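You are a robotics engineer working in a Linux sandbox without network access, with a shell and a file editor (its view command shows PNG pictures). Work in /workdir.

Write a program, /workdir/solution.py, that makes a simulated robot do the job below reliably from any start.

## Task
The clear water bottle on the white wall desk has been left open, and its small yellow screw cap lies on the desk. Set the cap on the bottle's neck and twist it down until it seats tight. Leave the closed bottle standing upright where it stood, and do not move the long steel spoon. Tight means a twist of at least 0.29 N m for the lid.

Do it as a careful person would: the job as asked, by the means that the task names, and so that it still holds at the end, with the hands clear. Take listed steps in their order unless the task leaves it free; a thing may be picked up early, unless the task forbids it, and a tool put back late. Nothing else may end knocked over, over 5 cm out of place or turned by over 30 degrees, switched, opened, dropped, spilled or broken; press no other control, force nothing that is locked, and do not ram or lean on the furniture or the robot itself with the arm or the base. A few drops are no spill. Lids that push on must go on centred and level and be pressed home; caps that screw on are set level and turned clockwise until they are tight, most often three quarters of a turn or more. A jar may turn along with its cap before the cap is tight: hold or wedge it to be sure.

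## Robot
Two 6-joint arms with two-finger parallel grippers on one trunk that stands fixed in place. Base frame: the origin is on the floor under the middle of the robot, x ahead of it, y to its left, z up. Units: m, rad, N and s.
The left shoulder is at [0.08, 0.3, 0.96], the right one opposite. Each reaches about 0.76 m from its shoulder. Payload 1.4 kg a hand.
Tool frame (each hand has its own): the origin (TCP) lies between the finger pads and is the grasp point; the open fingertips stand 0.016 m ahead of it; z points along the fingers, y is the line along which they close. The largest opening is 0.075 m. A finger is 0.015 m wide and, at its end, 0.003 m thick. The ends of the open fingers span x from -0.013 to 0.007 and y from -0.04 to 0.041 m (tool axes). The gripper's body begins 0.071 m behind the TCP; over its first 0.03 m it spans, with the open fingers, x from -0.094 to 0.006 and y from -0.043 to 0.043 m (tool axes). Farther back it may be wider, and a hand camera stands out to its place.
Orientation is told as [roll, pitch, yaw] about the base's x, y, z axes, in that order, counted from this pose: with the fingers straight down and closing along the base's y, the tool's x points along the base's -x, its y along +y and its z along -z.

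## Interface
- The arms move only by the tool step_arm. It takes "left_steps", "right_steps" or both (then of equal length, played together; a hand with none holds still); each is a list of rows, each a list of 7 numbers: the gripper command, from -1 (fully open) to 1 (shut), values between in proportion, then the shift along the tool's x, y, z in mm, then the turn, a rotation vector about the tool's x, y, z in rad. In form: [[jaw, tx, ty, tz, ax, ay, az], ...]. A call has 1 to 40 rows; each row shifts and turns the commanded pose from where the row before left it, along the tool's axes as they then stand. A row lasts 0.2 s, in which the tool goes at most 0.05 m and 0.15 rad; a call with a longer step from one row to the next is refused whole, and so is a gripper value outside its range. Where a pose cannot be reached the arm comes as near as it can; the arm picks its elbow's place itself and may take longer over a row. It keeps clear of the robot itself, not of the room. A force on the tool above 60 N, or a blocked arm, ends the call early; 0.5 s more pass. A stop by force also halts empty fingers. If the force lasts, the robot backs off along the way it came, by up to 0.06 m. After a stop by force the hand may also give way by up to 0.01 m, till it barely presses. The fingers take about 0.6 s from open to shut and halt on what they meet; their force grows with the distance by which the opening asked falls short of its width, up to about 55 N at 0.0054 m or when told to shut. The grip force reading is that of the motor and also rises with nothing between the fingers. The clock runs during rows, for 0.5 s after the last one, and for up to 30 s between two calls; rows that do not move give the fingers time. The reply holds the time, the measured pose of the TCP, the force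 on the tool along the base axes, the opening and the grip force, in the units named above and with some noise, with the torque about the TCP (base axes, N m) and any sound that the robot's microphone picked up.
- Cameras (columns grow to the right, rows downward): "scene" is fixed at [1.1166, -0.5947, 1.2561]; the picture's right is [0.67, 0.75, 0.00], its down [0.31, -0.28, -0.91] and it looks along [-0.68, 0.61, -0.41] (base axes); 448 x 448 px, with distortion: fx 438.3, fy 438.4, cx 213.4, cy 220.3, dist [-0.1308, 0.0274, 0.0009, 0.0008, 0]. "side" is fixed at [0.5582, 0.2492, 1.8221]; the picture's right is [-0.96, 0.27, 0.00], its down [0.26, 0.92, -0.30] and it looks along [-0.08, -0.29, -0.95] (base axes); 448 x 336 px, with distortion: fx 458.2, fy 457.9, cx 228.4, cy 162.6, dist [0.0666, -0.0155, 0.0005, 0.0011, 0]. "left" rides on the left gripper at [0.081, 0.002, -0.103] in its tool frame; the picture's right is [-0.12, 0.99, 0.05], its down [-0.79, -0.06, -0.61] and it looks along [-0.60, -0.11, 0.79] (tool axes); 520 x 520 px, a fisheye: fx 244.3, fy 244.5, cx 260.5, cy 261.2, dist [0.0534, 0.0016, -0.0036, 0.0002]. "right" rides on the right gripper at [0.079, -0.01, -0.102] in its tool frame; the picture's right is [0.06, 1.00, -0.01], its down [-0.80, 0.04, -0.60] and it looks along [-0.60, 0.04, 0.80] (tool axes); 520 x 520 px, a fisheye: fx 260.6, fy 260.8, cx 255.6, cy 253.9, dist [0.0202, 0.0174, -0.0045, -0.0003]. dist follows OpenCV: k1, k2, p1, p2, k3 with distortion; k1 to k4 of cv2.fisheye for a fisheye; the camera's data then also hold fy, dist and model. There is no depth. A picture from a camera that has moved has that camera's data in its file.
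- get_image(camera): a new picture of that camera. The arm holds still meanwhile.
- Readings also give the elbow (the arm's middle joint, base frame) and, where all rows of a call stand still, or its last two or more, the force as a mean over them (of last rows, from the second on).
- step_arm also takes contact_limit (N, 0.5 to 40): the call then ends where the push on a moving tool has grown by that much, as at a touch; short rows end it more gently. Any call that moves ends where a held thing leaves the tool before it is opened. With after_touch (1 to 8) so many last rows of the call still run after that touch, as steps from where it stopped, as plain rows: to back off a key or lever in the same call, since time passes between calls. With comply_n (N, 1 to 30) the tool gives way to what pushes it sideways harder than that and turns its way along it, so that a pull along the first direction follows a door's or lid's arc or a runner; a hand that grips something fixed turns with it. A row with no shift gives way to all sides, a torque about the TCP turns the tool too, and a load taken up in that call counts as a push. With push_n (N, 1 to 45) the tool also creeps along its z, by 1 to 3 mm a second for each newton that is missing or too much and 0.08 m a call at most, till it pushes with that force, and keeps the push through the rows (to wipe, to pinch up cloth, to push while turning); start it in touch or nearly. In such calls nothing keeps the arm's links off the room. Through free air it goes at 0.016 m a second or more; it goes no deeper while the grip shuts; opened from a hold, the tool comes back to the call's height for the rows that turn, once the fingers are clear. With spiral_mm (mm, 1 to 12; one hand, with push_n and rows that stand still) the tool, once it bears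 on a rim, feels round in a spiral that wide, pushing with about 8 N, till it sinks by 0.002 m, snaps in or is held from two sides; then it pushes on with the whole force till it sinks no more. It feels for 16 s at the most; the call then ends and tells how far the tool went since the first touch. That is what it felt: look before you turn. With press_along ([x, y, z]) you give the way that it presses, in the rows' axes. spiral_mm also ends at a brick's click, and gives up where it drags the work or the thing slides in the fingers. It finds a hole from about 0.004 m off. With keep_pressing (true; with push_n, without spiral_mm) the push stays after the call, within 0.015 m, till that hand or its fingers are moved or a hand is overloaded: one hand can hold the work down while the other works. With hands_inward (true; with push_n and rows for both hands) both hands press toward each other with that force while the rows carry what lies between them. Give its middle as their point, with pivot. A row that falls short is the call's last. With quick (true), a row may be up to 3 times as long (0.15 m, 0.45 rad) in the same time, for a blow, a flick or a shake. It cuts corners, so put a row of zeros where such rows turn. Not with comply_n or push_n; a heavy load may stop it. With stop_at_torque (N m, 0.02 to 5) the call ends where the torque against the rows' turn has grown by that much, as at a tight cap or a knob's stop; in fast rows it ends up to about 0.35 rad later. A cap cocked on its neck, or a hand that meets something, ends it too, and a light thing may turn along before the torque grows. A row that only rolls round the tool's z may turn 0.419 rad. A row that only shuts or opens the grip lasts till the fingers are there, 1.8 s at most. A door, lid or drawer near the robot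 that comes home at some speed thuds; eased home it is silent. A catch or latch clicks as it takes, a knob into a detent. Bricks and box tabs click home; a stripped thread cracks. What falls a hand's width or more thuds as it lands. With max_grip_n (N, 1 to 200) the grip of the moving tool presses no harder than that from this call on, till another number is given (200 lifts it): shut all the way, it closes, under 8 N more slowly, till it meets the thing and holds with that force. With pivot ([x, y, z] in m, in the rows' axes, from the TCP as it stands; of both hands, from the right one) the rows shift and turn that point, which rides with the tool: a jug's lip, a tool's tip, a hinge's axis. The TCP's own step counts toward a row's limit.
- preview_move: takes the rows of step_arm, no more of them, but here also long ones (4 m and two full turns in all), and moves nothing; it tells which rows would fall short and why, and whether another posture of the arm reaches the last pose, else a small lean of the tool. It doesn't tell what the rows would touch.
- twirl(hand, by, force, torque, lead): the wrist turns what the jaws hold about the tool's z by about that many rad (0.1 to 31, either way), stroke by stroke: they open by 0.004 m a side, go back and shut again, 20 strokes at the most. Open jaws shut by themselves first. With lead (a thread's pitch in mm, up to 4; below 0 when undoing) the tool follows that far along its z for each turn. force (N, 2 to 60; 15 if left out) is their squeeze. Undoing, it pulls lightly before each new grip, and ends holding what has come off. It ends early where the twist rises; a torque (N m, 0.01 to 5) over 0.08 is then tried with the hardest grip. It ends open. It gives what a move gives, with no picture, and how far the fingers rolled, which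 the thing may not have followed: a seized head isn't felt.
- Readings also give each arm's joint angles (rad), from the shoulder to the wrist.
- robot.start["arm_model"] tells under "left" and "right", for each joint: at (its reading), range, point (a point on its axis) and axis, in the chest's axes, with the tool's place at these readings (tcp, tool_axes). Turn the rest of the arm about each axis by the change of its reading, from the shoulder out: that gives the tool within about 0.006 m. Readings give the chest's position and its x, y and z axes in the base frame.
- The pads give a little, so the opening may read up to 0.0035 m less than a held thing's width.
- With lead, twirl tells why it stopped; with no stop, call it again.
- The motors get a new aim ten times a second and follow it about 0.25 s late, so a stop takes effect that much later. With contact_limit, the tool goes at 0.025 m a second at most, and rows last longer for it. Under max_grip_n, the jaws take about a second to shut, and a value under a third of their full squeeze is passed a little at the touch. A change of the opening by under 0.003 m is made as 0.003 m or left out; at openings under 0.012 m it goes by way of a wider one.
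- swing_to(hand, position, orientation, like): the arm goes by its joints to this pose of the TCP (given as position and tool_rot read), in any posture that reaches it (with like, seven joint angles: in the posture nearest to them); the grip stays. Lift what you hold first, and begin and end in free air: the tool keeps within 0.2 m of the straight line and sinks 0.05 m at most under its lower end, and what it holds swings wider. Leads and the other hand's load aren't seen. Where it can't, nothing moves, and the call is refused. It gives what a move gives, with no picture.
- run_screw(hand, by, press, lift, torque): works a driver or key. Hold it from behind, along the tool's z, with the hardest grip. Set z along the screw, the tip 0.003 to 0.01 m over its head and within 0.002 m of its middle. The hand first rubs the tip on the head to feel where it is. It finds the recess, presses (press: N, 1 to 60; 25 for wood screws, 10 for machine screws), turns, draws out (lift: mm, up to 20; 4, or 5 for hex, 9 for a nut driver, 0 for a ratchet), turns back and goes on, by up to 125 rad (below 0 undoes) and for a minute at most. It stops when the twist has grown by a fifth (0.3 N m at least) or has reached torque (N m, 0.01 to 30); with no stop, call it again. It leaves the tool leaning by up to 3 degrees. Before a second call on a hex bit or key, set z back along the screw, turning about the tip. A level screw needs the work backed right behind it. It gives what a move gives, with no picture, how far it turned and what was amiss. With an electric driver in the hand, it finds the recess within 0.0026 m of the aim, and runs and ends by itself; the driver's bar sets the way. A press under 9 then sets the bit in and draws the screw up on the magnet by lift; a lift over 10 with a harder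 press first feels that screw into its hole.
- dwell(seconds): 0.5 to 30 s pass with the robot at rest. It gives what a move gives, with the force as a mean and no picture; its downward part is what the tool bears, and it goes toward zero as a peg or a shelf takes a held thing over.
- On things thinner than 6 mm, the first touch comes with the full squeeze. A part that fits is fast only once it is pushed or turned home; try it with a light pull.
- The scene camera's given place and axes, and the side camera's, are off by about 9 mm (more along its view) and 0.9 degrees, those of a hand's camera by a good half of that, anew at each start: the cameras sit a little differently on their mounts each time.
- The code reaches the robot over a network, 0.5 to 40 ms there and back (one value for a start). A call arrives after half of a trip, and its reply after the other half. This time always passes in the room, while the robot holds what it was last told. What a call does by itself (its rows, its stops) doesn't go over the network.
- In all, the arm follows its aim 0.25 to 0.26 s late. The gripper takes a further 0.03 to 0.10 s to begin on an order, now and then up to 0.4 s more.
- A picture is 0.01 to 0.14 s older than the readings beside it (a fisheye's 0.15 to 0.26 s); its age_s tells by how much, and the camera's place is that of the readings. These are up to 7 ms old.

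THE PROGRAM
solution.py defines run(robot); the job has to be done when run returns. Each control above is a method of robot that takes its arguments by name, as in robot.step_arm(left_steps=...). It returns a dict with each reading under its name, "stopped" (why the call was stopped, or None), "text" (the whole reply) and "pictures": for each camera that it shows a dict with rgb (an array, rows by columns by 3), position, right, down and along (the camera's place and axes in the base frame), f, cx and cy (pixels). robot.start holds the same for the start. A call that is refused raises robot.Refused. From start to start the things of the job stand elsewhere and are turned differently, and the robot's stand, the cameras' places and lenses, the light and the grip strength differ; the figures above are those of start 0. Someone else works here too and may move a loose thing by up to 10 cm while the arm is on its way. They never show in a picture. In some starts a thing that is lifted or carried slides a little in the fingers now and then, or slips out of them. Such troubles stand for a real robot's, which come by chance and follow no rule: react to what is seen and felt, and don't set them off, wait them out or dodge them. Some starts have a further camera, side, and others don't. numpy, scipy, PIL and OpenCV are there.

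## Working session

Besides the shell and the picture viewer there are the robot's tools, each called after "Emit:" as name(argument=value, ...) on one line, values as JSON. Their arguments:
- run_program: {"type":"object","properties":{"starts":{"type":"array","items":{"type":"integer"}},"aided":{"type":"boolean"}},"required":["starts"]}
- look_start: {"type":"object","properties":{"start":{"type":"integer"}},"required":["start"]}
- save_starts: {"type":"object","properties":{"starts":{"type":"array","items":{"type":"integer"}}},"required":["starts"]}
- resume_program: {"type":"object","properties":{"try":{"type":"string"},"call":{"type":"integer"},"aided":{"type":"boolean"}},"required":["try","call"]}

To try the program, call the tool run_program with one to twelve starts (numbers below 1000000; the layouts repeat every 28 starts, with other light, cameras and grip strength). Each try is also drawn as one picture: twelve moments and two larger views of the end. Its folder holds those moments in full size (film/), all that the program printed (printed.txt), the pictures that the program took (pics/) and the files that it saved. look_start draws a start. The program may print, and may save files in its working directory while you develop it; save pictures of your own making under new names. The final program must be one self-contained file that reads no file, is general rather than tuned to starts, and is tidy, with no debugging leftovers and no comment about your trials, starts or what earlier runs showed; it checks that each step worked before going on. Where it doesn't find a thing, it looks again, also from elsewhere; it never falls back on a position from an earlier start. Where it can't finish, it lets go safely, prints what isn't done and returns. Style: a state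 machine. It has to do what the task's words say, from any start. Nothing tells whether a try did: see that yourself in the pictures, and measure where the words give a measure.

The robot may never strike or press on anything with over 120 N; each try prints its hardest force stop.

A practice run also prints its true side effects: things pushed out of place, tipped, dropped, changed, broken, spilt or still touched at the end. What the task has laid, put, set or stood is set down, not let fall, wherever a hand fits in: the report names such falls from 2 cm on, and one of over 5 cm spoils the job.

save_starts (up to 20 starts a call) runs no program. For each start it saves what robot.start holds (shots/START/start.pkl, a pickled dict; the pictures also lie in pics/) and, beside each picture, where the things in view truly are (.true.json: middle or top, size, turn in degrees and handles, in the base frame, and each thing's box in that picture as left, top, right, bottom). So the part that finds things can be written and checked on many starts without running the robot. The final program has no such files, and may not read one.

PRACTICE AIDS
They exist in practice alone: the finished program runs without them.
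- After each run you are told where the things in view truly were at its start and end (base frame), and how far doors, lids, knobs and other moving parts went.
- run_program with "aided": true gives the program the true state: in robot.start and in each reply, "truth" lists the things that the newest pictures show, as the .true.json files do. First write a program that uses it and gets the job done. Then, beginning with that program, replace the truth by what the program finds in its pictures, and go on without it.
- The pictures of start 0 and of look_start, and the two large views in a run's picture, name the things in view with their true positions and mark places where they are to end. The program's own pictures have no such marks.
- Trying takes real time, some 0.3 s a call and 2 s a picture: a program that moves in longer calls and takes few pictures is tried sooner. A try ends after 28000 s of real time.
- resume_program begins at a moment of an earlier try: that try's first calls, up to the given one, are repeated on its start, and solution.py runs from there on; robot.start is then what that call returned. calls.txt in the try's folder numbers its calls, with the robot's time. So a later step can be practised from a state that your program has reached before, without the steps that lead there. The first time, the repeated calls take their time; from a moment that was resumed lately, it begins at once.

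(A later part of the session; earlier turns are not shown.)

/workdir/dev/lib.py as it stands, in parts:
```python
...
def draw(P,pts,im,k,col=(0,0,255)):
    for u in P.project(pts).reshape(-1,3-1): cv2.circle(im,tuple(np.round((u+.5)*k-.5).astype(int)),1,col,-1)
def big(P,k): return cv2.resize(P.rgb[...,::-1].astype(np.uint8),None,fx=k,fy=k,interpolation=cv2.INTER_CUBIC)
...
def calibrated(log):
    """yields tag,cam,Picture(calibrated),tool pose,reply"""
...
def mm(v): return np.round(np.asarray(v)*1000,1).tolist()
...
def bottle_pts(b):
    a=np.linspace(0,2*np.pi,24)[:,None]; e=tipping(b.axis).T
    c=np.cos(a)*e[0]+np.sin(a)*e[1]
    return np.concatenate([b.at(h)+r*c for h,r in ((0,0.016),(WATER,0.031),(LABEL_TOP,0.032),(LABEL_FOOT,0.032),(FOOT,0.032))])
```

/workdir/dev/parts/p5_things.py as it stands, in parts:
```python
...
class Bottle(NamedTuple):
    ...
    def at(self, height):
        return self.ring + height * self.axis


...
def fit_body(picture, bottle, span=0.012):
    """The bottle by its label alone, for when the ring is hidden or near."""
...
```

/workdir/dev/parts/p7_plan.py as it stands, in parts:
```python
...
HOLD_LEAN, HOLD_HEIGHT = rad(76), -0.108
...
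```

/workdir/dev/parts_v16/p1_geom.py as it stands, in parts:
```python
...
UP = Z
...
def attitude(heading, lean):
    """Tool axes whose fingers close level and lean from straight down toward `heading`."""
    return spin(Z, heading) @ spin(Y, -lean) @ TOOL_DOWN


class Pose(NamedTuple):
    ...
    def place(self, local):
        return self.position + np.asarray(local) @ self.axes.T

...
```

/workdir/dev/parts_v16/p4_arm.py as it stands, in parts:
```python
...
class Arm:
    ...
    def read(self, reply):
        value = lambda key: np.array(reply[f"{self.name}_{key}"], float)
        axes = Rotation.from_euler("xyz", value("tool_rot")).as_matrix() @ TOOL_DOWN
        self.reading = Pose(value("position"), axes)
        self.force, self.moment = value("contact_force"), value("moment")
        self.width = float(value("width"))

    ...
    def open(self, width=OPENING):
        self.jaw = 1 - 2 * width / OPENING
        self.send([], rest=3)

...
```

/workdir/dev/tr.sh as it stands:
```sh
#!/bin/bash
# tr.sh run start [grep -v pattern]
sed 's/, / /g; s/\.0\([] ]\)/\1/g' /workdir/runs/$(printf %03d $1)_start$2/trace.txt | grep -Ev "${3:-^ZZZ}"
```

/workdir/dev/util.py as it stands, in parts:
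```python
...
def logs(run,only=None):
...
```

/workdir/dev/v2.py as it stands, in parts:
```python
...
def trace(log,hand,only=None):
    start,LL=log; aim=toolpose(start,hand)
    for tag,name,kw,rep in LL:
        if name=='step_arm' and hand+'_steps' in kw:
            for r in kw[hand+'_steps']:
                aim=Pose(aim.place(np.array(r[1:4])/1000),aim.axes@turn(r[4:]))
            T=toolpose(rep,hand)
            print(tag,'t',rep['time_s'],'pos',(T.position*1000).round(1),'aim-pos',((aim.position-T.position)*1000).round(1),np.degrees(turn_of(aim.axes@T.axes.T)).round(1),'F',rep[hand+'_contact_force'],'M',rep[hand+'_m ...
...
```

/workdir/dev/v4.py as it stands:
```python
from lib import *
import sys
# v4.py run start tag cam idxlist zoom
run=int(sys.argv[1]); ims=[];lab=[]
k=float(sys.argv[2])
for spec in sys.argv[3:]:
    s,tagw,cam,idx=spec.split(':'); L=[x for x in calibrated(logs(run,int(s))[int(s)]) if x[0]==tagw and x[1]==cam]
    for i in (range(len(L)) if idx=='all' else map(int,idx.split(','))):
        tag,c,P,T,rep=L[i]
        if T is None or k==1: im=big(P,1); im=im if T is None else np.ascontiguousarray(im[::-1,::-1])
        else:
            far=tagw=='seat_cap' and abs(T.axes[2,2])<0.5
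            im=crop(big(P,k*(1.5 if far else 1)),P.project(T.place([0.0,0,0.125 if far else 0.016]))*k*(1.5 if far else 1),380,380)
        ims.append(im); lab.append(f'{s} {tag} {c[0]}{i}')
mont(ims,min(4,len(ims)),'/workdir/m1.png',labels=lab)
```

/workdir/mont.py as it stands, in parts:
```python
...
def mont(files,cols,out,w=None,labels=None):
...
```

Emit:
run_program(starts=[70,71,72,73,74,75,76,77,78,81,82,83], aided=true)

```text
start 70: the program ran to its end; ended at 341 s after 260 calls; force stops 0; side effects: none; picture: runs/017_start70/film.png
truly, at the start (base frame, m): water bottle middle [0.612, 0.228, 0.855], turned 11.0 degrees; long spoon middle [0.758, -0.08, 0.75], turned 33.0 degrees; lid middle [0.623, 0.067, 0.755], turned -47.0 degrees
truly, at the end (base frame, m): water bottle middle [0.611, 0.227, 0.855], turned 10.0 degrees; long spoon middle [0.758, -0.08, 0.75], turned 33.0 degrees; lid middle [0.611, 0.227, 0.958], turned -2.0 degrees
truly, parts that move: cardboard box left flap turns from -90 (shut) to 60 (open) degrees: 13.1 at the start, 13.1 to 13.1 on the way, 13.1 at the end; hamper lid turns from 0 (shut) to 60 (open) degrees: -0 at the start, -0 to -0 on the way, -0 at the end
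Done: the bottle is closed tight where it stood.

start 71: the program ran to its end; ended at 423 s after 313 calls; force stops 0; side effects: none; picture: runs/017_start71/film.png
truly, at the start (base frame, m): water bottle middle [0.492, 0.118, 0.84], turned -147.0 degrees; long spoon middle [0.683, -0.155, 0.735], turned 29.0 degrees; lid middle [0.558, 0.001, 0.74], turned -51.0 degrees
truly, at the end (base frame, m): water bottle middle [0.487, 0.122, 0.84], turned -152.0 degrees; long spoon middle [0.683, -0.155, 0.735], turned 29.0 degrees; lid middle [0.487, 0.122, 0.943], turned 29.0 degrees
truly, parts that move: cardboard box left flap turns from -90 (shut) to 60 (open) degrees: 40.5 at the start, 40.5 to 40.5 on the way, 40.5 at the end; hamper lid turns from 0 (shut) to 60 (open) degrees: -0 at the start, -0 to -0 on the way, -0 at the end
Trouble: the left arm was stopped: stopped in row 6 (left hand): the held thing left the tool; the commanded pose is now the measured one
Done: the bottle is closed tight where it stood.

start 72: the program ran to its end; ended at 348 s after 265 calls; force stops 0; side effects: none; picture: runs/017_start72/film.png
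truly, at the start (base frame, m): water bottle middle [0.546, 0.188, 0.855], turned 7.0 degrees; long spoon middle [0.74, -0.06, 0.751], turned 34.0 degrees; lid middle [0.601, 0.084, 0.755], turned -46.0 degrees
truly, at the end (base frame, m): water bottle middle [0.545, 0.189, 0.855], turned 3.0 degrees; long spoon middle [0.74, -0.06, 0.751], turned 34.0 degrees; lid middle [0.545, 0.189, 0.959], turned -27.0 degrees
truly, parts that move: cardboard box left flap turns from -90 (shut) to 60 (open) degrees: 50.9 at the start, 50.9 to 50.9 on the way, 50.9 at the end; hamper lid turns from 0 (shut) to 60 (open) degrees: -0 at the start, -0 to -0 on the way, -0 at the end
Done: the bottle is closed tight where it stood.

start 73: the program ran to its end; ended at 280 s after 221 calls; force stops 0; side effects: none; picture: runs/017_start73/film.png
truly, at the start (base frame, m): water bottle middle [0.478, 0.3, 0.849], turned -83.0 degrees; long spoon middle [0.71, -0.03, 0.745], turned 40.0 degrees; lid middle [0.559, 0.1, 0.749], turned -40.0 degrees
truly, at the end (base frame, m): water bottle middle [0.482, 0.299, 0.849], turned -83.0 degrees; long spoon middle [0.71, -0.03, 0.745], turned 40.0 degrees; lid middle [0.482, 0.299, 0.953], turned 37.0 degrees
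truly, parts that move: hamper lid turns from 0 (shut) to 60 (open) degrees: -0 at the start, -0 to -0 on the way, -0 at the end; cardboard box left flap turns from -90 (shut) to 60 (open) degrees: 59.6 at the start, 59.6 to 59.6 on the way, 59.6 at the end
Done: the bottle is closed tight where it stood.

start 74: the program ran to its end; ended at 348 s after 273 calls; force stops 0; side effects: none; picture: runs/017_start74/film.png
truly, at the start (base frame, m): water bottle middle [0.503, 0.151, 0.847], turned -139.0 degrees; long spoon middle [0.737, -0.094, 0.742], turned 33.0 degrees; lid middle [0.603, 0.053, 0.747], turned -47.0 degrees
truly, at the end (base frame, m): water bottle middle [0.504, 0.152, 0.847], turned -141.0 degrees; long spoon middle [0.737, -0.094, 0.742], turned 33.0 degrees; lid middle [0.504, 0.152, 0.95], turned 15.0 degrees
truly, parts that move: cardboard box left flap turns from -90 (shut) to 60 (open) degrees: 26 at the start, 26 to 26 on the way, 26 at the end; hamper lid turns from 0 (shut) to 60 (open) degrees: -0 at the start, -0 to -0 on the way, -0 at the end
Done: the bottle is closed tight where it stood.

start 75: the program ran to its end; ended at 392 s after 302 calls; force stops 0; side effects: none; picture: runs/017_start75/film.png
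truly, at the start (base frame, m): water bottle middle [0.509, 0.021, 0.844], turned 135.0 degrees; long spoon middle [0.711, -0.161, 0.739], turned 28.0 degrees; lid middle [0.589, -0.003, 0.744], turned -52.0 degrees; earthenware pot middle [0.817, -0.3, 0.775], turned -64.0 degrees
truly, at the end (base frame, m): water bottle middle [0.509, 0.018, 0.844], turned 136.0 degrees; long spoon middle [0.711, -0.161, 0.739], turned 28.0 degrees; lid middle [0.509, 0.018, 0.947], turned 16.0 degrees
truly, parts that move: cardboard box left flap turns from -90 (shut) to 60 (open) degrees: 29.6 at the start, 29.6 to 29.6 on the way, 29.6 at the end; hamper lid turns from 0 (shut) to 60 (open) degrees: -0 at the start, -0 to -0 on the way, -0 at the end
Done: the bottle is closed tight where it stood.

start 76: the program ran to its end; ended at 345 s after 264 calls; force stops 0; side effects: none; picture: runs/017_start76/film.png
truly, at the start (base frame, m): water bottle middle [0.568, 0.261, 0.853], turned 100.0 degrees; long spoon middle [0.736, -0.099, 0.748], turned 32.0 degrees; lid middle [0.604, 0.051, 0.753], turned -48.0 degrees
truly, at the end (base frame, m): water bottle middle [0.569, 0.26, 0.853], turned 98.0 degrees; long spoon middle [0.736, -0.099, 0.748], turned 32.0 degrees; lid middle [0.569, 0.26, 0.956], turned 25.0 degrees
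truly, parts that move: cardboard box left flap turns from -90 (shut) to 60 (open) degrees: 28.7 at the start, 28.7 to 28.7 on the way, 28.7 at the end; hamper lid turns from 0 (shut) to 60 (open) degrees: -0 at the start, -0 to -0 on the way, -0 at the end
Done: the bottle is closed tight where it stood.

start 77: the program ran to its end; ended at 294 s after 221 calls; force stops 0; side effects: none; picture: runs/017_start77/film.png
truly, at the start (base frame, m): water bottle middle [0.404, 0.036, 0.847], turned -26.0 degrees; long spoon middle [0.69, -0.154, 0.742], turned 30.0 degrees; lid middle [0.562, 0.0, 0.747], turned -50.0 degrees
truly, at the end (base frame, m): water bottle middle [0.404, 0.035, 0.847], turned -27.0 degrees; long spoon middle [0.69, -0.154, 0.742], turned 30.0 degrees; lid middle [0.404, 0.035, 0.95], turned 61.0 degrees
truly, parts that move: cardboard box left flap turns from -90 (shut) to 60 (open) degrees: 17.8 at the start, 17.8 to 17.8 on the way, 17.8 at the end; hamper lid turns from 0 (shut) to 60 (open) degrees: -0 at the start, -0 to -0 on the way, -0 at the end
Done: the bottle is closed tight where it stood.

start 78: the program ran to its end; ended at 264 s after 211 calls; force stops 0; side effects: none; picture: runs/017_start78/film.png
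truly, at the start (base frame, m): water bottle middle [0.525, 0.261, 0.843], turned 29.0 degrees; long spoon middle [0.736, 0.015, 0.739], turned 42.0 degrees; lid middle [0.581, 0.14, 0.743], turned -38.0 degrees
truly, at the end (base frame, m): water bottle middle [0.528, 0.259, 0.843], turned 30.0 degrees; long spoon middle [0.736, 0.015, 0.739], turned 42.0 degrees; lid middle [0.528, 0.259, 0.947], turned -17.0 degrees
truly, parts that move: cardboard box left flap turns from -90 (shut) to 60 (open) degrees: 26.8 at the start, 26.8 to 26.8 on the way, 26.8 at the end; hamper lid turns from 0 (shut) to 60 (open) degrees: -0 at the start, -0 to -0 on the way, -0 at the end
Done: the bottle is closed tight where it stood.

start 81: the program ran to its end; ended at 378 s after 310 calls; force stops 0; side effects: none; picture: runs/017_start81/film.png
truly, at the start (base frame, m): water bottle middle [0.571, 0.208, 0.854], turned 101.0 degrees; long spoon middle [0.795, -0.043, 0.75], turned 35.0 degrees; lid middle [0.656, 0.101, 0.754], turned -45.0 degrees
truly, at the end (base frame, m): water bottle middle [0.565, 0.209, 0.854], turned 102.0 degrees; long spoon middle [0.795, -0.043, 0.75], turned 35.0 degrees; lid middle [0.565, 0.209, 0.958], turned 12.0 degrees
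truly, parts that move: cardboard box left flap turns from -90 (shut) to 60 (open) degrees: 36.8 at the start, 36.8 to 36.8 on the way, 36.8 at the end; hamper lid turns from 0 (shut) to 60 (open) degrees: -0 at the start, -0 to -0 on the way, -0 at the end
Done: the bottle is closed tight where it stood.

start 82: the program ran to its end; ended at 504 s after 347 calls; force stops 0; side effects: none; picture: runs/017_start82/film.png
truly, at the start (base frame, m): water bottle middle [0.611, 0.216, 0.85], turned -24.0 degrees; long spoon middle [0.719, 0.011, 0.746], turned 42.0 degrees; lid middle [0.563, 0.136, 0.75], turned -38.0 degrees
truly, at the end (base frame, m): water bottle middle [0.614, 0.22, 0.85], turned -24.0 degrees; long spoon middle [0.719, 0.011, 0.746], turned 42.0 degrees; lid middle [0.614, 0.22, 0.954], turned 45.0 degrees
truly, parts that move: cardboard box left flap turns from -90 (shut) to 60 (open) degrees: 45.6 at the start, 45.6 to 45.6 on the way, 45.6 at the end; hamper lid turns from 0 (shut) to 60 (open) degrees: -0 at the start, -0 to -0 on the way, -0 at the end
Trouble: the left arm was stopped: stopped in row 5 (left hand): the held thing left the tool; the commanded pose is now the measured one
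Trouble: the left arm was stopped: stopped in row 5 (left hand): the held thing left the tool; the commanded pose is now the measured one
Done: the bottle is closed tight where it stood.

start 83: the program ran to its end; ended at 364 s after 288 calls; force stops 0; side effects: none; picture: runs/017_start83/film.png
truly, at the start (base frame, m): water bottle middle [0.456, 0.11, 0.853], turned -51.0 degrees; long spoon middle [0.69, -0.082, 0.749], turned 36.0 degrees; lid middle [0.548, 0.058, 0.753], turned -44.0 degrees
truly, at the end (base frame, m): water bottle middle [0.457, 0.111, 0.853], turned -53.0 degrees; long spoon middle [0.69, -0.082, 0.749], turned 36.0 degrees; lid middle [0.457, 0.111, 0.957], turned 9.0 degrees
truly, parts that move: cardboard box left flap turns from -90 (shut) to 60 (open) degrees: 51.6 at the start, 51.6 to 51.6 on the way, 51.6 at the end; hamper lid turns from 0 (shut) to 60 (open) degrees: -0 at the start, -0 to -0 on the way, -0 at the end
Done: the bottle is closed tight where it stood.
```

```bash
cd /workdir; cat > dev/sm.py <<'E'
import sys,glob,re
for run in sys.argv[1:]:
  for d in sorted(glob.glob('/workdir/runs/%03d_start*'%int(run)),key=lambda d:int(d.split('start')[1])):
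    try: L=open(d+'/trace.txt').read().splitlines()
    except: continue
    rel=lambda l:(lambda m:float(m[2])-float(m[1]))(re.search(r'y(\S+) \| lid.* y(\S+)$',l))
    g=[l for l in L if l.startswith('  gauge')]; tw=[l for l in L if l.startswith('  twist')]; T=[l for l in L if 'T: b' in l]
    vals=[int(x) for l in tw for x in l.split('|')[0].split()[1:]]
    tot=((rel(g[-1])-rel(T[-1]))%360) if T and g and 'T: b' in g[-1] else None
    tilt=max([float(re.search(r'\] t(\S+) y\S+ \|',l)[1]) for l in T],default=None)
    shares=[float(x) for l in L if l.startswith('    shares') for x in l.split()[1:5]]
    bm=[float(l.split(']')[1].split()[0]) for l in L if l.startswith('  bottle')]
    cm=[float(l.split(']')[1].split()[0]) for l in L if l.startswith('  cap') or l.startswith('  ring')]
    bd=[float(l.split(']')[1].split()[0]) for l in L if l.startswith('  body')]
    st=None; tr=[]
    for l in L:
        if re.match(r'^[a-z_]+$',l): st=l
        if l.startswith('TROUBLE'): tr.append(st+(':slip' if 'left the tool' in l else ':'+l[8:50]))
    print(d[14:],'gauges',len(g),'rel',tot,'hand',tw[-1].split('|')[1].split()[0] if tw else None,'last',vals[-5:],'tilt',tilt,'min share',min(shares,default=0),'bottle',min(bm,default=0),'cap/ring',min(cm,default=0),'body',min(bd,default=0),*tr)
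E
python dev/sm.py 16 17; dev/tr.sh 17 71 | grep -B8 -A10 TROUBLE | cut -c1-200;  dev/tr.sh 17 82 | grep -B5 -A8 TROUBLE | cut -c1-200
```

```text
016_start60 gauges 4 rel 270.0 hand 282.3 last [45, 42, 62, 61, 82] tilt 1.0 min share 0.73 bottle 0.54 cap/ring 0.59 body 0.49
016_start61 gauges 5 rel 270.0 hand 267.2 last [14, 13, 18, 52, 64] tilt 2.0 min share 0.71 bottle 0.61 cap/ring 0.53 body 0.54
016_start65 gauges 4 rel 270.0 hand 274.2 last [43, 40, 48, 60, 74] tilt 2.0 min share 0.79 bottle 0.49 cap/ring 0.71 body 0.5 regrip:the cap is not where it was T: b[564.0, 17
016_start66 gauges 4 rel 270.0 hand 274.6 last [17, 15, 18, 56, 71] tilt 2.0 min share 0.74 bottle 0.33 cap/ring 0.75 body 0.51 bring_cap:the bottle is not where it was T: b[544.0,
016_start67 gauges 6 rel 270.0 hand 278.7 last [13, 11, 60, 58, 77] tilt 2.0 min share 0.74 bottle 0.49 cap/ring 0.93 body 0.52
016_start68 gauges 7 rel 270.0 hand 272.4 last [22, 25, 42, 62, 73] tilt 2.0 min share 0.71 bottle 0.68 cap/ring 0.74 body 0.48
017_start70 gauges 4 rel 270.0 hand 274.8 last [14, 16, 38, 52, 78] tilt 2.0 min share 0.79 bottle 0.44 cap/ring 0.71 body 0.48
017_start71 gauges 4 rel 270.0 hand 269.3 last [16, 42, 59, 59, 86] tilt 1.0 min share 0.73 bottle 0.65 cap/ring 0.71 body 0.57 shift_bottle:slip
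017_start72 gauges 4 rel 271.0 hand 275.2 last [13, 20, 27, 52, 73] tilt 2.0 min share 0.74 bottle 0.53 cap/ring 0.74 body 0.57
017_start73 gauges 4 rel 270.0 hand 281.3 last [21, 19, 22, 61, 76] tilt 2.0 min share 0.73 bottle 0.43 cap/ring 0.95 body 0.3
017_start74 gauges 6 rel 270.0 hand 280.6 last [20, 17, 42, 62, 74] tilt 2.0 min share 0.8 bottle 0.64 cap/ring 0.6 body 0.37
017_start75 gauges 11 rel 270.0 hand 280.0 last [18, 14, 41, 58, 71] tilt 2.0 min share 0.7 bottle 0.63 cap/ring 0.74 body 0.51
017_start76 gauges 4 rel 269.0 hand 272.5 last [13, 19, 32, 49, 64] tilt 2.0 min share 0.79 bottle 0.56 cap/ring 0.75 body 0.49
017_start77 gauges 4 rel 271.0 hand 269.5 last [9, 16, 10, 27, 65] tilt 1.0 min share 0.71 bottle 0.6 cap/ring 0.85 body 0.49
017_start78 gauges 4 rel 271.0 hand 277.2 last [21, 21, 54, 61, 81] tilt 1.0 min share 0.71 bottle 0.52 cap/ring 0.96 body 0.59
017_start81 gauges 13 rel 269.0 hand 280.6 last [16, 11, 44, 56, 77] tilt 1.0 min share 0.55 bottle 0.4 cap/ring 0.75 body 0.43
017_start82 gauges 5 rel 270.0 hand 276.2 last [53, 45, 46, 50, 71] tilt 2.0 min share 0.66 bottle 0.48 cap/ring 0.66 body 0.58 shift_bottle:slip shift_bottle:slip
017_start83 gauges 6 rel 270.0 hand 272.7 last [9, 9, 18, 45, 64] tilt 2.0 min share 0.68 bottle 0.61 cap/ring 0.74 body 0.39
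carry [-10 30 0] 32.0
  ring [1.2 -1 0.1] 0.99
  ring [2.6 -0.8 -1.5] 0.97
  ring [3.3 0.8 -0.9] 0.99
  ring [1.6 -0.4 -0.3] 0.96
  miss [-0.5 1.5 1.9]
  width 0.0261
  ring [2.1 -3.4 -1.1] 0.74
TROUBLE the left arm was stopped: stopped in row 6 (left hand): the held thing left the tool; the commanded pose is now the measured one T: b[484 124 840] t0 y-149 | lid[74 -123 -192.5] t0 y-51.0
recover
survey
 sight left 0 [487.4 120.5 927.8] 0.77 False [75.2 -130.2 -191.8]
 sight right 0 [502.9 129.3 943.5] 0.65 False [70.5 -129.8 -192.2]
 sight left 1 [478.8 118.5 935.1] 0.78 False [67.4 -121.6 -192.3]
 sight left 2 [480.4 128.7 926.1] 0.8 False None
study
  bottle [3.5 1.7 0.9] 0.8 [0.2 0.3] False T: b[484 124 840] t0 y-149 | lid[74 -123 -192.5] t0 y-51.0
plan
 plan [482.8 120.9 936.1] ([551.3 0.6 743.7] 0.0) [10 30 0] 26.0
  ring [-0.5 0.5 0.9] 0.99
  ring [-0.3 -0 -0.1] 1.0
  miss [2.3 -0.6 0.4]
  width 0.0255
  ring [0.8 0.4 0.1] 0.89
TROUBLE the left arm was stopped: stopped in row 5 (left hand): the held thing left the tool; the commanded pose is now the measured one T: b[605 217 850] t0 y-24 | lid[-42 -81 -192.5] t0 y-38.0
recover
survey
 sight left 0 [624.6 212.9 935.6] 0.57 False [-39.3 -84.6 -191.9]
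 sight left 1 [620.9 219.3 930] 0.55 False [-43.4 -85.5 -192.2]
study
  bottle [-17.2 2.7 10.5] 0.62 [-0.4 0.1] False T: b[605 217 850] t0 y-24 | lid[-42 -81 -192.5] t0 y-38.0
plan
 plan [606.7 215.8 945.7] ([564.1 133 753.8] 48.0) [-100 50 0] 48.0
--
  ring [0.3 0.2 0.4] 0.99
  ring [1.7 -0.2 -0.1] 1.0
  miss [-1.7 -0.6 0.8]
  width 0.0258
  ring [8.6 -2.5 -3.4] 0.66
TROUBLE the left arm was stopped: stopped in row 5 (left hand): the held thing left the tool; the commanded pose is now the measured one T: b[594 219 850] t0 y-24 | lid[-31 -83 -192.5] t0 y-38.0
recover
survey
 sight left 0 [605.4 217.1 937.6] 0.61 False [-27 -87.4 -193.1]
 sight left 1 [598.1 218.6 935.3] 0.56 False [-30.7 -86.9 -192.8]
 sight left 2 [598.7 220.8 937.7] 0.52 False [-30.3 -86.1 -191.4]
study
  bottle [-9.2 0.9 7] 0.66 [0.6 -0] False T: b[594 219 850] t0 y-24 | lid[-31 -83 -192.5] t0 y-38.0
plan
```

View /workdir/runs/017_start82/film.png

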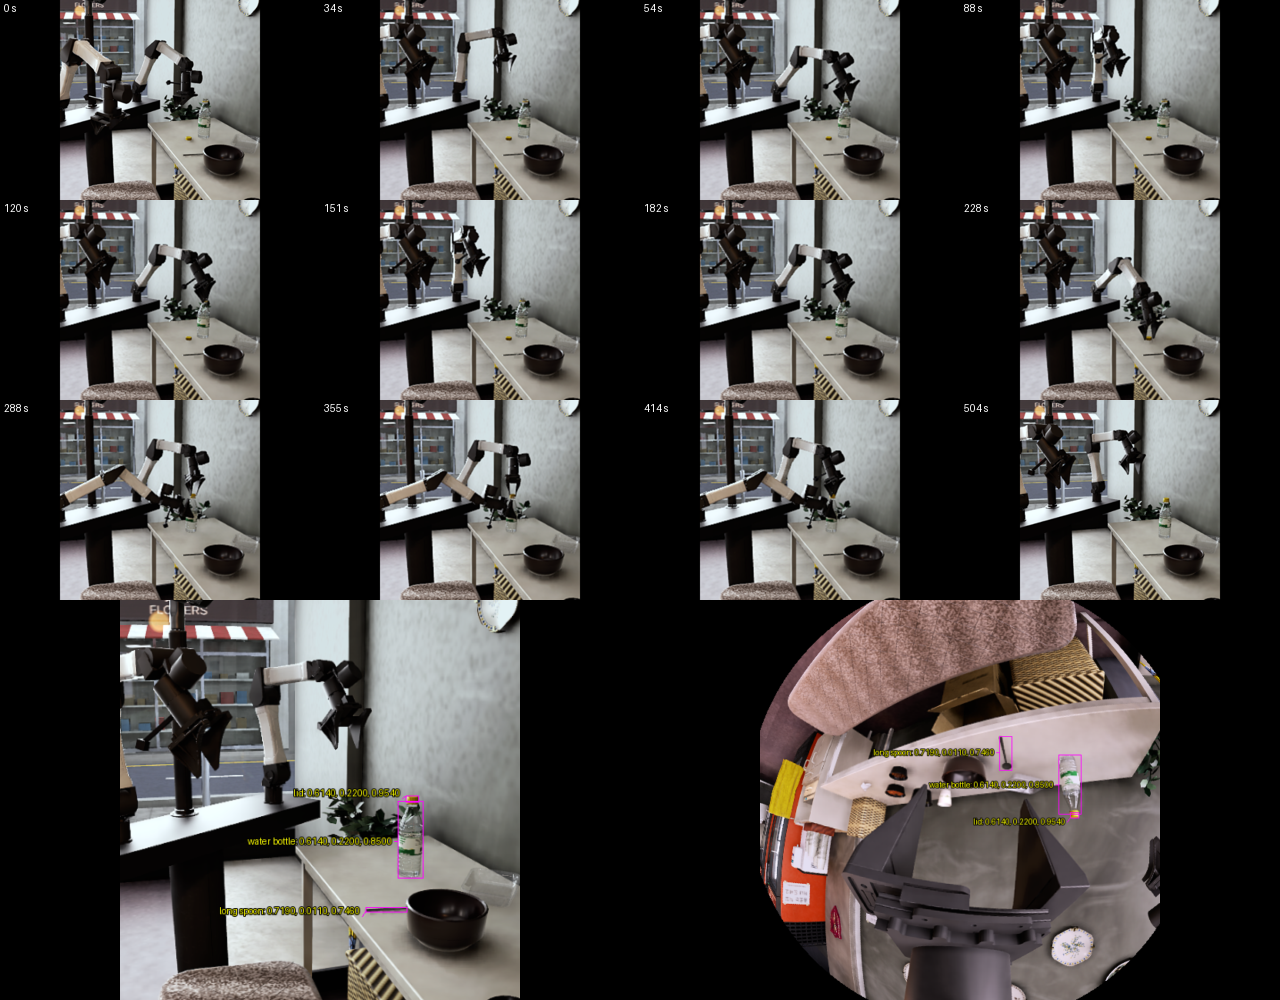

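```bash
cd /workdir; for s in 70 73 81 74 83; do echo == $s; dev/tr.sh 17 $s | grep -E '^  bottle|^  body|^study|^bring|sight' | cut -c1-120; done; dev/tr.sh 17 81 | sed -n '/^bring_cap/,/^hold_bottle/p' | grep -v 'in hand' | cut -c1-140;  dev/tr.sh 17 75 | sed -n '/^bring_cap/,/^hold_bottle/p' | grep -Ev 'in hand|shares' | cut -c1-140; cd dev; python v4.py 17 1 81:bring_cap:right:0 70:bring_cap:right:0 73:bring_cap:right:0 73:study:left:0 73:hold_bottle:right:0,1,2,3
```

```text
== 70
 sight left 0 [604.6 227.9 928.4] 0.75 False [6.9 -155.8 -192.6]
 sight left 1 [612.9 238.7 931.9] 0.72 False [12.4 -161.3 -191.8]
 sight left 2 [612.2 220.7 927.5] 0.64 False [14.3 -161.2 -192.1]
study
  bottle [6.9 -0.8 9.4] 0.81 [3.2 0.2] False T: b[612 228 855] t0 y11 | lid[11 -161 -192.5] t0 y-47.0
study
  bottle [-1.5 2.3 -0.3] 0.73 [0.3 -0.1] False T: b[560 218 855] t0 y11 | lid[63 -151 -192.5] t0 y-47.0
bring_cap
  bottle [-4.7 -0.3 7.8] 0.44 [-1.9 -2.7] False T: b[560 218 855] t0 y11 | lid[-23 27 72.5] t0 y-91.0
  body [-4.4 1.3 8] 0.83 [1.3 -1.1]
  body [-7.7 3.2 4.1] 0.74 [1.1 -0.9]
  body [-4 1.9 -1.6] 0.63 [2.2 -1.7]
  body [-9.2 5.1 -0.4] 0.48 [-0.6 0.5]
study
  bottle [4.3 -0.7 -1.4] 0.72 [0.2 -0.1] True T: b[559 216 855] t0 y10 | lid[0 0 10.5] t0 y-2.0
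study
  bottle [2.1 -1.2 -0.5] 0.74 [-0.2 0.2] True T: b[611 227 855] t0 y10 | lid[0 0 10.5] t0 y-2.0
== 73
 sight left 0 [479.2 296.6 952.5] 0.85 False [86.5 -192.6 -192.9]
 sight left 1 [463.7 285.9 941.1] 0.72 False [89.7 -193.9 -192.6]
 sight left 2 [487.1 307.5 949.8] 0.77 False [92.9 -190.4 -192.1]
study
  bottle [6.3 1.1 -0.6] 0.81 [-3.7 2.2] False T: b[478 300 849] t0 y-83 | lid[81 -200 -192.5] t0 y-40.0
bring_cap
  bottle [3.9 6.4 6.3] 0.43 [-2.8 0.2] False T: b[478 300 849] t0 y-83 | lid[-25 18 79.5] t1 y-52.0
  body [-5 -1.5 0.7] 0.68 [0.6 -0.4]
  body [-1.7 0.5 -1.4] 0.61 [0.3 -0.2]
  body [-5.4 1.1 -3.2] 0.3 [0.2 -0.1]
  body [0.9 -0.6 -6.6] 0.42 [0.8 -0.4]
study
  bottle [1.7 5.3 -4.2] 0.82 [0.3 0.8] True T: b[482 299 849] t0 y-83 | lid[0 0 11.5] t0 y37.0
== 81
 sight left 0 [582.4 214.6 957.8] 0.73 False [91.8 -106.2 -192.2]
 sight left 1 [578 205.8 961.1] 0.6 False [89 -103.7 -192.9]
 sight left 2 [577.4 222.1 943.1] 0.66 False None
study
  bottle [-4 -7.5 -1.5] 0.7 [-2.8 -0.5] False T: b[571 208 854] t0 y101 | lid[85 -107 -192.5] t0 y-45.0
study
  bottle [-7.8 1.8 2.2] 0.71 [0 0.1] False T: b[533 219 854] t0 y101 | lid[123 -118 -192.5] t0 y-45.0
bring_cap
  bottle [3.4 -9.2 -12.3] 0.4 [-1.4 -0.9] False T: b[533 219 854] t0 y101 | lid[-23 18 82.5] t1 y-79.0
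  body [-0.2 -2.4 8] 0.67 [1.4 -1.3]
  body [-4.3 1.7 0.5] 0.62 [-0.2 0.2]
  body [-6.8 2.3 -1.6] 0.43 [0.9 -0.8]
  body [-9.8 1.9 -0.3] 0.43 [1.4 -1.2]
study
  bottle [3 1.5 -4.1] 0.71 [0.7 -0.1] True T: b[534 217 854] t0 y100 | lid[0 0 11.5] t0 y10.0
study
  bottle [-0.1 5.6 -2] 0.71 [0.5 0.2] True T: b[565 209 854] t0 y102 | lid[0 0 11.5] t0 y12.0
== 74
 sight left 0 [499.8 155.3 939.4] 0.82 False None
 sight right 0 [512.5 152.8 935.5] 0.66 False [93.6 -102.2 -192.6]
 sight left 1 [506.3 146.5 946.7] 0.73 False [88.4 -103.2 -192.7]
 sight left 2 [494.7 153.5 927.8] 0.77 False None
study
  bottle [-0 6.1 -2.7] 0.84 [-1.9 -2.5] False T: b[503 151 847] t0 y-139 | lid[100 -98 -192.5] t0 y-47.0
study
  bottle [-8.8 -0.8 2] 0.81 [0.6 -0] False T: b[483 180 847] t0 y-139 | lid[120 -127 -192.5] t0 y-47.0
bring_cap
  bottle [-3.8 5.2 10.8] 0.64 [-1.9 -2.3] False T: b[483 180 847] t0 y-139 | lid[-26 15 83.5] t1 y-73.0
  body [-2.9 1.7 1.1] 0.82 [1.8 -1.5]
  body [-4.3 5.8 2.8] 0.73 [1.6 0.6]
  body [-0.2 -0.3 -7.1] 0.55 [1.7 -1.2]
  body [-14.8 10.7 12.2] 0.43 [-1 0.7]
  body [-0 -1.3 13.4] 0.37 [-0.4 0.3]
study
  bottle [-5.3 -1.9 -2] 0.81 [0.1 -0.5] True T: b[478 180 847] t0 y-141 | lid[0 0 10.5] t0 y15.0
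study
  bottle [-2.5 -0.9 -0.3] 0.81 [0.2 0.6] True T: b[504 152 847] t0 y-141 | lid[0 0 10.5] t0 y15.0
== 83
 sight left 0 [470.2 103 959.1] 0.69 False None
 sight right 0 [476.3 123.6 975.9] 0.64 False [90.6 -59.7 -191.3]
 sight left 1 [464.2 96.5 954.4] 0.69 False [93.4 -53.7 -192.1]
study
  bottle [-2.8 2.1 3.5] 0.73 [-2.7 2.2] False T: b[456 110 853] t0 y-51 | lid[92 -52 -192.5] t0 y-44.0
study
  bottle [-4.8 -1 3.3] 0.72 [-0.6 -0.1] False T: b[441 174 853] t0 y-51 | lid[107 -116 -192.5] t0 y-44.0
bring_cap
  bottle [-7.8 15.1 21.4] 0.61 [-0.8 -6.1] False T: b[441 174 853] t0 y-51 | lid[-21 13 86.5] t1 y-79.0
  body [-5.2 7.7 -5.1] 0.79 [0.1 -1.8]
  body [-1 -0.8 -0.4] 0.73 [0 0]
  body [-2 -1 0.6] 0.56 [0.4 -0.3]
  body [-8.7 -9 10.4] 0.46 [2.3 -1.8]
  body [12.5 3.1 0.3] 0.39 [-0.3 0.3]
study
  bottle [3.9 0.5 -1.6] 0.75 [0.9 -0.5] True T: b[444 171 853] t0 y-52 | lid[0 0 11.5] t0 y10.0
study
  bottle [1.2 0.2 0.7] 0.73 [-0.1 0.9] True T: b[457 111 853] t0 y-53 | lid[0 0 11.5] t0 y9.0
bring_cap
  ring [-2.7 2.6 -1] 1.0
  bottle [3.4 -9.2 -12.3] 0.4 [-1.4 -0.9] False T: b[533 219 854] t0 y101 | lid[-23 18 82.5] t1 y-79.0
    shares 0.93 0.99 0.8 0.63 [-0.7 1] [-0.4 2.7] [2.1 3.6 39]
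  gauge [1.2 4.5 39] T: b[533 219 854] t0 y101 | lid[1 5 40.5] t2 y-79.0
seat_cap
    shares 0.93 1 0.77 0.66 [-0.7 1.1] [-0.2 2.9] [0.8 5 40]
  gauge [1.3 4.5 39] T: b[533 219 854] t0 y101 | lid[1 5 40.5] t2 y-79.0
      nudge 9 [0 -0.1 0.8]
    shares 0.85 0.95 0.74 0.71 [1 1.1] [2.4 3.5] [-1.2 -0.4 23.7]
  gauge [-0.8 -0.9 23.1] T: b[533 219 854] t0 y101 | lid[-1 -1 24.5] t1 y-80.0
      nudge 2 [0.3 0.1 1]
    shares 0.88 0.99 0.75 0.68 [0.7 1] [2.2 3.7] [-0.9 0.1 23.9]
  gauge [-0.4 -0.5 23.1] T: b[533 219 854] t0 y101 | lid[0 0 24.5] t1 y-79.0
      nudge 0 [-3.8 0 -14.8]
    shares 0.89 0.99 0.7 0.58 [1.2 0.8] [2.6 3.7] [3.4 -1.3 19.9]
  gauge [3.4 -1.3 19.9] T: b[533 219 854] t0 y101 | lid[3 -1 21.5] t1 y-80.0
      nudge 3 [-2.9 2.1 1.3]
    shares 0.93 0.97 0.7 0.55 [0.4 1.1] [2.3 3.5] [2.2 -0.3 22]
  gauge [2.2 -0.3 22] T: b[533 219 854] t0 y101 | lid[3 -1 22.5] t1 y-79.0
      nudge 2 [-0.4 0.3 0.1]
    shares 0.88 0.97 0.74 0.71 [1 0.8] [2 2.9] [0.2 0.1 24.2]
  gauge [1.1 -0.8 23.1] T: b[533 219 854] t0 y101 | lid[1 -1 24.5] t1 y-79.0
      nudge 4 [0.3 0 -1.2]
    shares 0.93 0.99 0.67 0.7 [0.6 1.3] [1.5 2.8] [-0.7 -0.3 26.6]
  gauge [-0.2 -0.8 25.9] T: b[533 219 854] t0 y101 | lid[0 -1 26.5] t1 y-79.0
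      nudge 0 [-4.2 0.4 -15.5]
    shares 0.9 1 0.74 0.89 [1.3 0.6] [2.6 3.9] [3.2 -1.9 19.5]
  gauge [3.1 -1.8 19.2] T: b[533 219 855] t0 y101 | lid[4 -2 20.5] t1 y-79.0
      nudge 4 [-0.5 1 -0.7]
    shares 0.9 1 0.68 0.68 [0.6 1] [3.2 2.8] [0.3 -0.2 24.5]
  gauge [1 -1 23.7] T: b[533 219 854] t0 y101 | lid[1 -1 24.5] t1 y-79.0
      nudge 2 [0.1 -0.2 1]
    shares 0.86 0.96 0.71 0.71 [0.9 1.2] [2.8 3.8] [-1.1 -0 24.2]
  gauge [-0.2 -0.9 23.3] T: b[533 219 854] t0 y101 | lid[0 -1 24.5] t1 y-79.0
      nudge 2 [0.2 0.1 1]
    shares 0.86 0.92 0.67 0.7 [0.8 1] [2.4 3.8] [-0.9 -0.2 24]
  gauge [-0.5 -0.6 23.3] T: b[533 219 854] t0 y101 | lid[0 -1 24.5] t1 y-79.0
      nudge 0 [-3.2 -0.7 -8.3]
    shares 0.9 0.95 0.68 0.78 [0.7 0.7] [1.6 2.9] [1.3 -0.9 12.1]
  gauge [0.6 -0.3 12.3] T: b[534 219 855] t1 y102 | lid[2 0 13.5] t1 y-79.0
hold_bottle
bring_cap
  ring [-0.2 -3.8 -2] 1.0
  bottle [-8.7 6.1 30.3] 0.63 [-0.1 -4] False T: b[469 140 844] t0 y135 | lid[-21 22 81.5] t2 y-75.0
  gauge [-0.5 0.6 38.4] T: b[469 140 844] t0 y135 | lid[0 1 38.5] t1 y-75.0
seat_cap
  gauge [-0.4 0.6 38.4] T: b[469 140 844] t0 y135 | lid[0 1 38.5] t1 y-75.0
      nudge 2 [-0 -0.2 1.2]
  gauge [0.2 0 22.4] T: b[469 140 844] t0 y135 | lid[1 0 22.5] t2 y-75.0
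      nudge 0 [-4.6 2.5 -15.7]
  gauge [2.4 -2.1 19.6] T: b[470 140 844] t1 y135 | lid[4 -3 20.5] t1 y-75.0
      nudge 3 [-0.6 -0.1 1]
  gauge [2.5 -0.9 24.2] T: b[469 140 844] t0 y135 | lid[3 -1 24.5] t1 y-75.0
      nudge 8 [0.1 0.1 -0.3]
  gauge [-0.4 0 24.6] T: b[469 140 844] t0 y135 | lid[0 0 24.5] t2 y-75.0
      nudge 0 [-4 2.4 -15.3]
  gauge [3.3 -2.7 19.7] T: b[470 140 844] t0 y135 | lid[3 -2 20.5] t2 y-75.0
      nudge 3 [-1.9 1.7 0.3]
  gauge [1.9 -2.1 24.7] T: b[469 140 844] t0 y135 | lid[2 -2 24.5] t1 y-75.0
      nudge 3 [0.3 0.3 0.5]
  gauge [-0.6 -0.9 24.3] T: b[469 140 844] t0 y135 | lid[0 -1 24.5] t2 y-75.0
      nudge 9 [0.1 -0.9 -1.2]
  gauge [-0.3 -0.1 26.1] T: b[469 140 844] t0 y135 | lid[0 0 26.5] t1 y-75.0
      nudge 0 [-1.5 0.7 -10.2]
  gauge [0.1 -0.3 13.2] T: b[469 141 844] t1 y135 | lid[2 -1 14.5] t1 y-75.0
hold_bottle
```

View /workdir/m1.png

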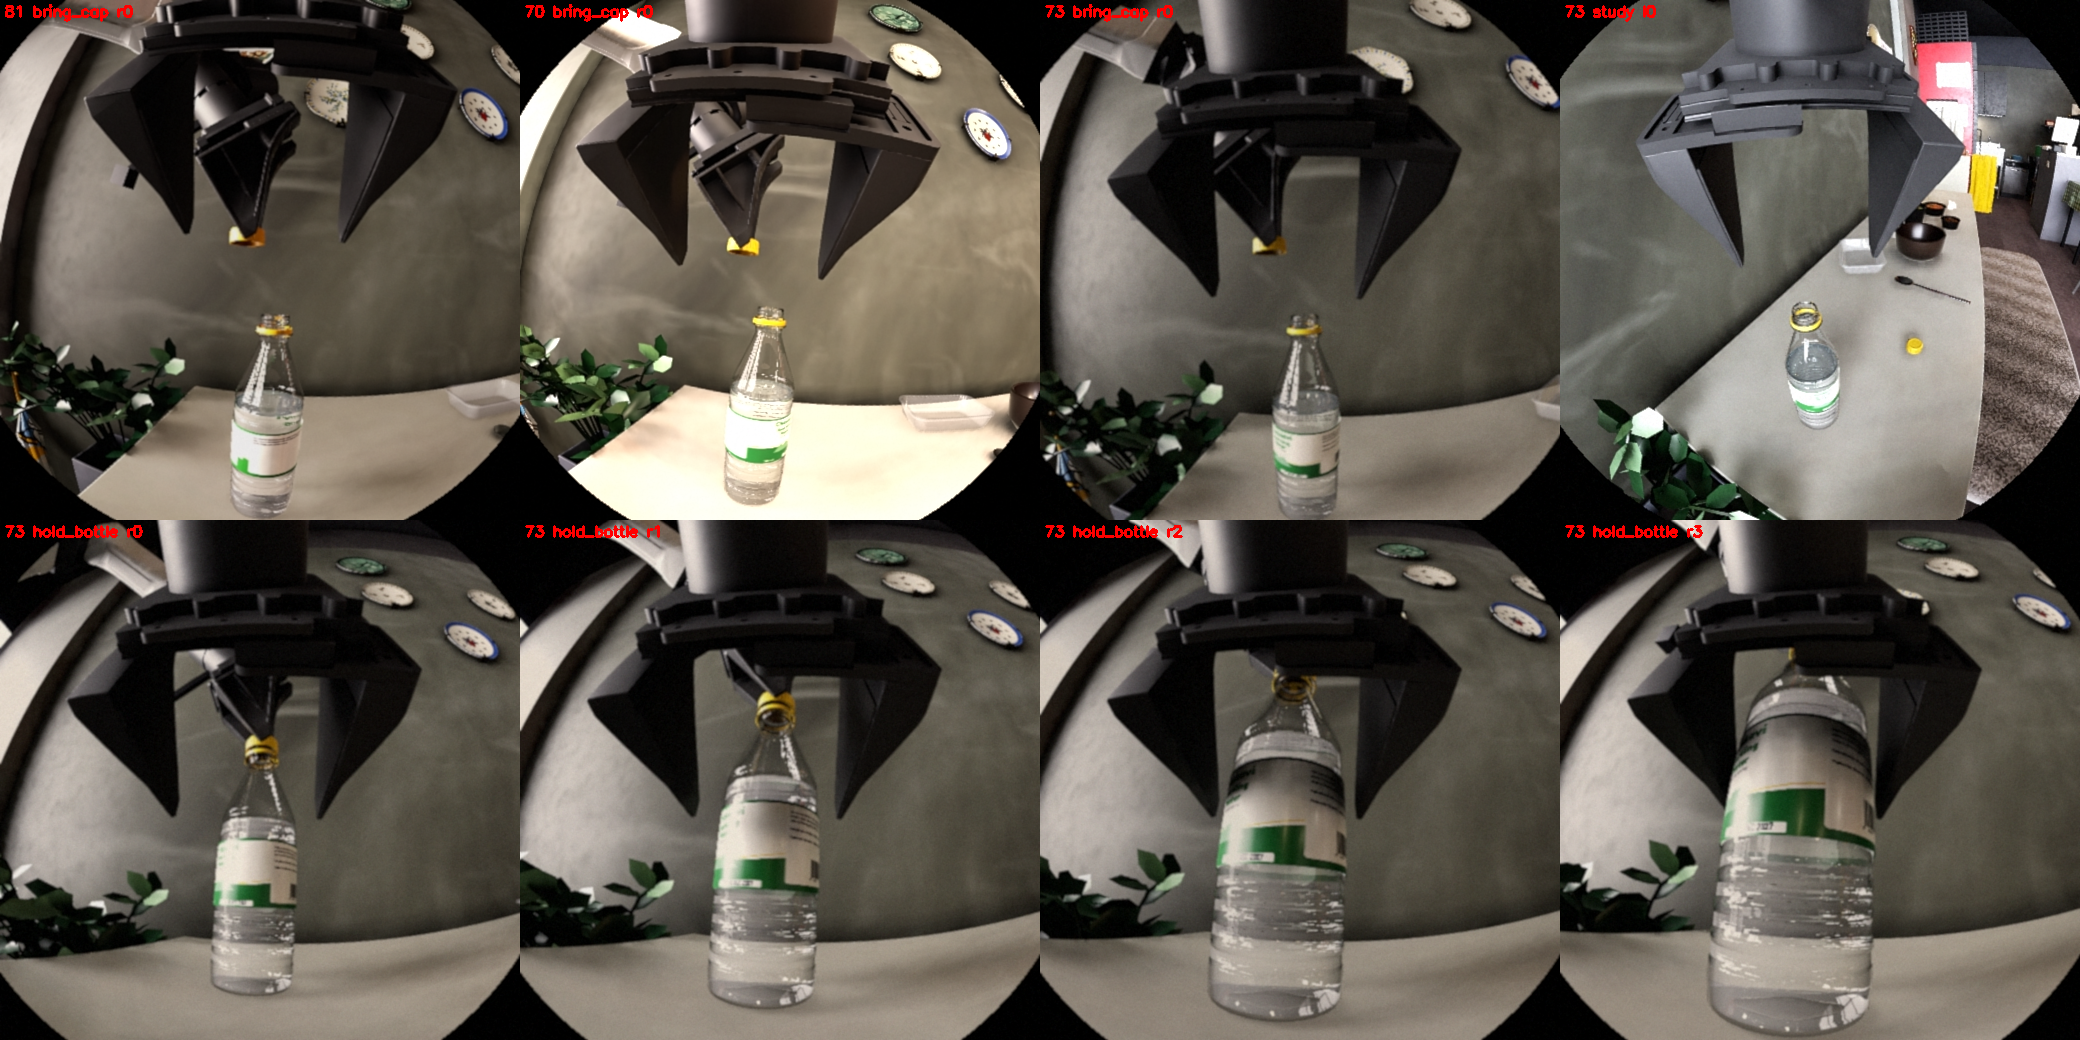

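```bash
cd /workdir/dev; cat > t37.py <<'E'
from lib import *
import sys
ims=[];lab=[]
for run in (16,17):
  for s,l in logs(run).items():
    L=[x for x in calibrated(l) if x[0]=='hold_bottle']
    out=[]
    for i,(tag,c,P,T,rep) in enumerate(L[:5]):
        if i<2 or (i==4 and len(L)>7): continue
        gap=[0.11,0.06,0.025,0,0][i]
        g=T.place(gap*Z); up=T.axes@attitude(0,HOLD_LEAN).T@UP
        r=[]
        for span in (0.012,0.006):
            b=fit_body(P,Bottle(g-HOLD_HEIGHT*up,up),span); r.append(b)
            out.append('%s %.2f'%(mm((b.at(HOLD_HEIGHT)-g)@T.axes),b.match))
        out.append('|')
        if (s in (74,83) ) or (s in(70,81) and i==3):
            im=big(P,1); draw(P,bottle_pts(r[0]),im,1); draw(P,bottle_pts(r[1]),im,1,(255,0,0)); ims.append(np.ascontiguousarray(im[::-1,::-1])); lab.append(f'{s} {i}')
    print(run,s,*out)
mont(ims,4,'/workdir/m1.png',labels=lab)
E
python t37.py | sed 's/, / /g'
```

```text
16 60 [-4.2 8.9 3.4] 0.41 [-2.7 3.0 -0.1] 0.61 | [-4.6 3.8 -1.1] 0.51 [-4.9 4.1 -0.9] 0.51 | [-5.3 1.5 -1.2] 0.55 [-5.0 1.0 -1.7] 0.61 |
16 61 [-6.5 3.3 11.7] 0.51 [-1.0 0.4 -0.6] 0.56 | [-4.1 5.5 0.7] 0.46 [-3.4 2.9 -0.6] 0.49 |
16 65 [-4.4 3.6 -0.1] 0.59 [-4.0 3.7 -0.5] 0.59 | [-9.3 2.3 -0.8] 0.62 [-8.0 2.2 -1.3] 0.61 |
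16 66 [1.5 0.9 -0.7] 0.52 [1.2 0.6 -1.1] 0.51 | [-9.6 9.2 18.3] 0.50 [0.6 0.7 -2.0] 0.51 |
16 67 [-1.1 -0.4 1.2] 0.57 [-1.4 -0.7 1.8] 0.57 | [-2.0 -1.5 -1.3] 0.58 [-2.0 0.0 -1.4] 0.56 |
16 68 [1.0 0.8 -7.2] 0.57 [1.1 0.7 -7.3] 0.56 | [-0.3 -1.0 -6.8] 0.50 [-4.5 -0.9 -1.6] 0.55 |
17 70 [-4.4 6.6 2.2] 0.54 [-3.4 1.0 -1.4] 0.63 | [-9.7 6.1 1.0] 0.47 [5.0 0.8 -4.4] 0.39 |
17 71 [-2.5 3.4 3.4] 0.64 [-2.5 3.5 3.4] 0.64 | [-5.9 2.7 10.1] 0.58 [-0.6 2.3 1.5] 0.64 |
17 72 [-0.8 -3.0 2.5] 0.57 [-0.9 -3.2 2.4] 0.57 | [0.4 -2.9 0.8] 0.65 [0.0 -2.9 0.7] 0.64 |
17 73 [0.5 -0.3 -6.6] 0.41 [0.5 -0.3 -6.6] 0.41 | [-4.0 4.8 2.9] 0.37 [1.1 -0.2 -6.2] 0.44 |
17 74 [-1.9 1.5 -1.3] 0.51 [-1.5 1.5 -1.6] 0.52 | [14.9 2.4 -1.0] 0.43 [-6.4 5.9 2.0] 0.43 | [0.7 1.9 13.4] 0.39 [-7.7 -1.5 0.7] 0.40 |
17 75 [-0.3 -0.4 -0.1] 0.61 [-0.0 -0.7 -0.3] 0.62 | [0.7 -1.2 -6.7] 0.61 [-1.0 -0.9 -1.4] 0.59 |
17 76 [-8.2 7.0 10.1] 0.50 [-3.1 2.4 0.1] 0.55 | [-6.9 6.5 -0.5] 0.53 [-6.4 6.2 -1.0] 0.53 | [-7.5 0.5 -1.9] 0.47 [2.4 -2.9 0.7] 0.36 |
17 77 [0.1 1.2 -1.0] 0.50 [0.1 -1.5 -1.1] 0.57 | [-5.5 2.2 8.8] 0.49 [1.1 -0.8 -3.4] 0.60 |
17 78 [-6.1 2.9 2.4] 0.60 [-4.7 1.0 0.4] 0.68 | [-6.1 1.3 -0.5] 0.63 [-6.2 1.2 -0.6] 0.63 |
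17 81 [-12.1 2.2 9.3] 0.41 [-6.1 1.4 -1.3] 0.43 | [-9.8 1.8 0.5] 0.43 [-9.6 1.6 0.2] 0.43 |
17 82 [-3.7 3.2 1.2] 0.58 [-3.9 3.2 1.4] 0.58 | [-10.3 5.5 7.1] 0.49 [-1.9 2.6 0.7] 0.61 |
17 83 [1.2 -3.0 -5.2] 0.50 [-1.3 -2.5 1.4] 0.56 | [-13.2 -2.5 7.3] 0.46 [-2.2 -4.1 -1.0] 0.58 | [-0.4 1.7 7.6] 0.39 [-5.4 1.9 -1.0] 0.56 |
```

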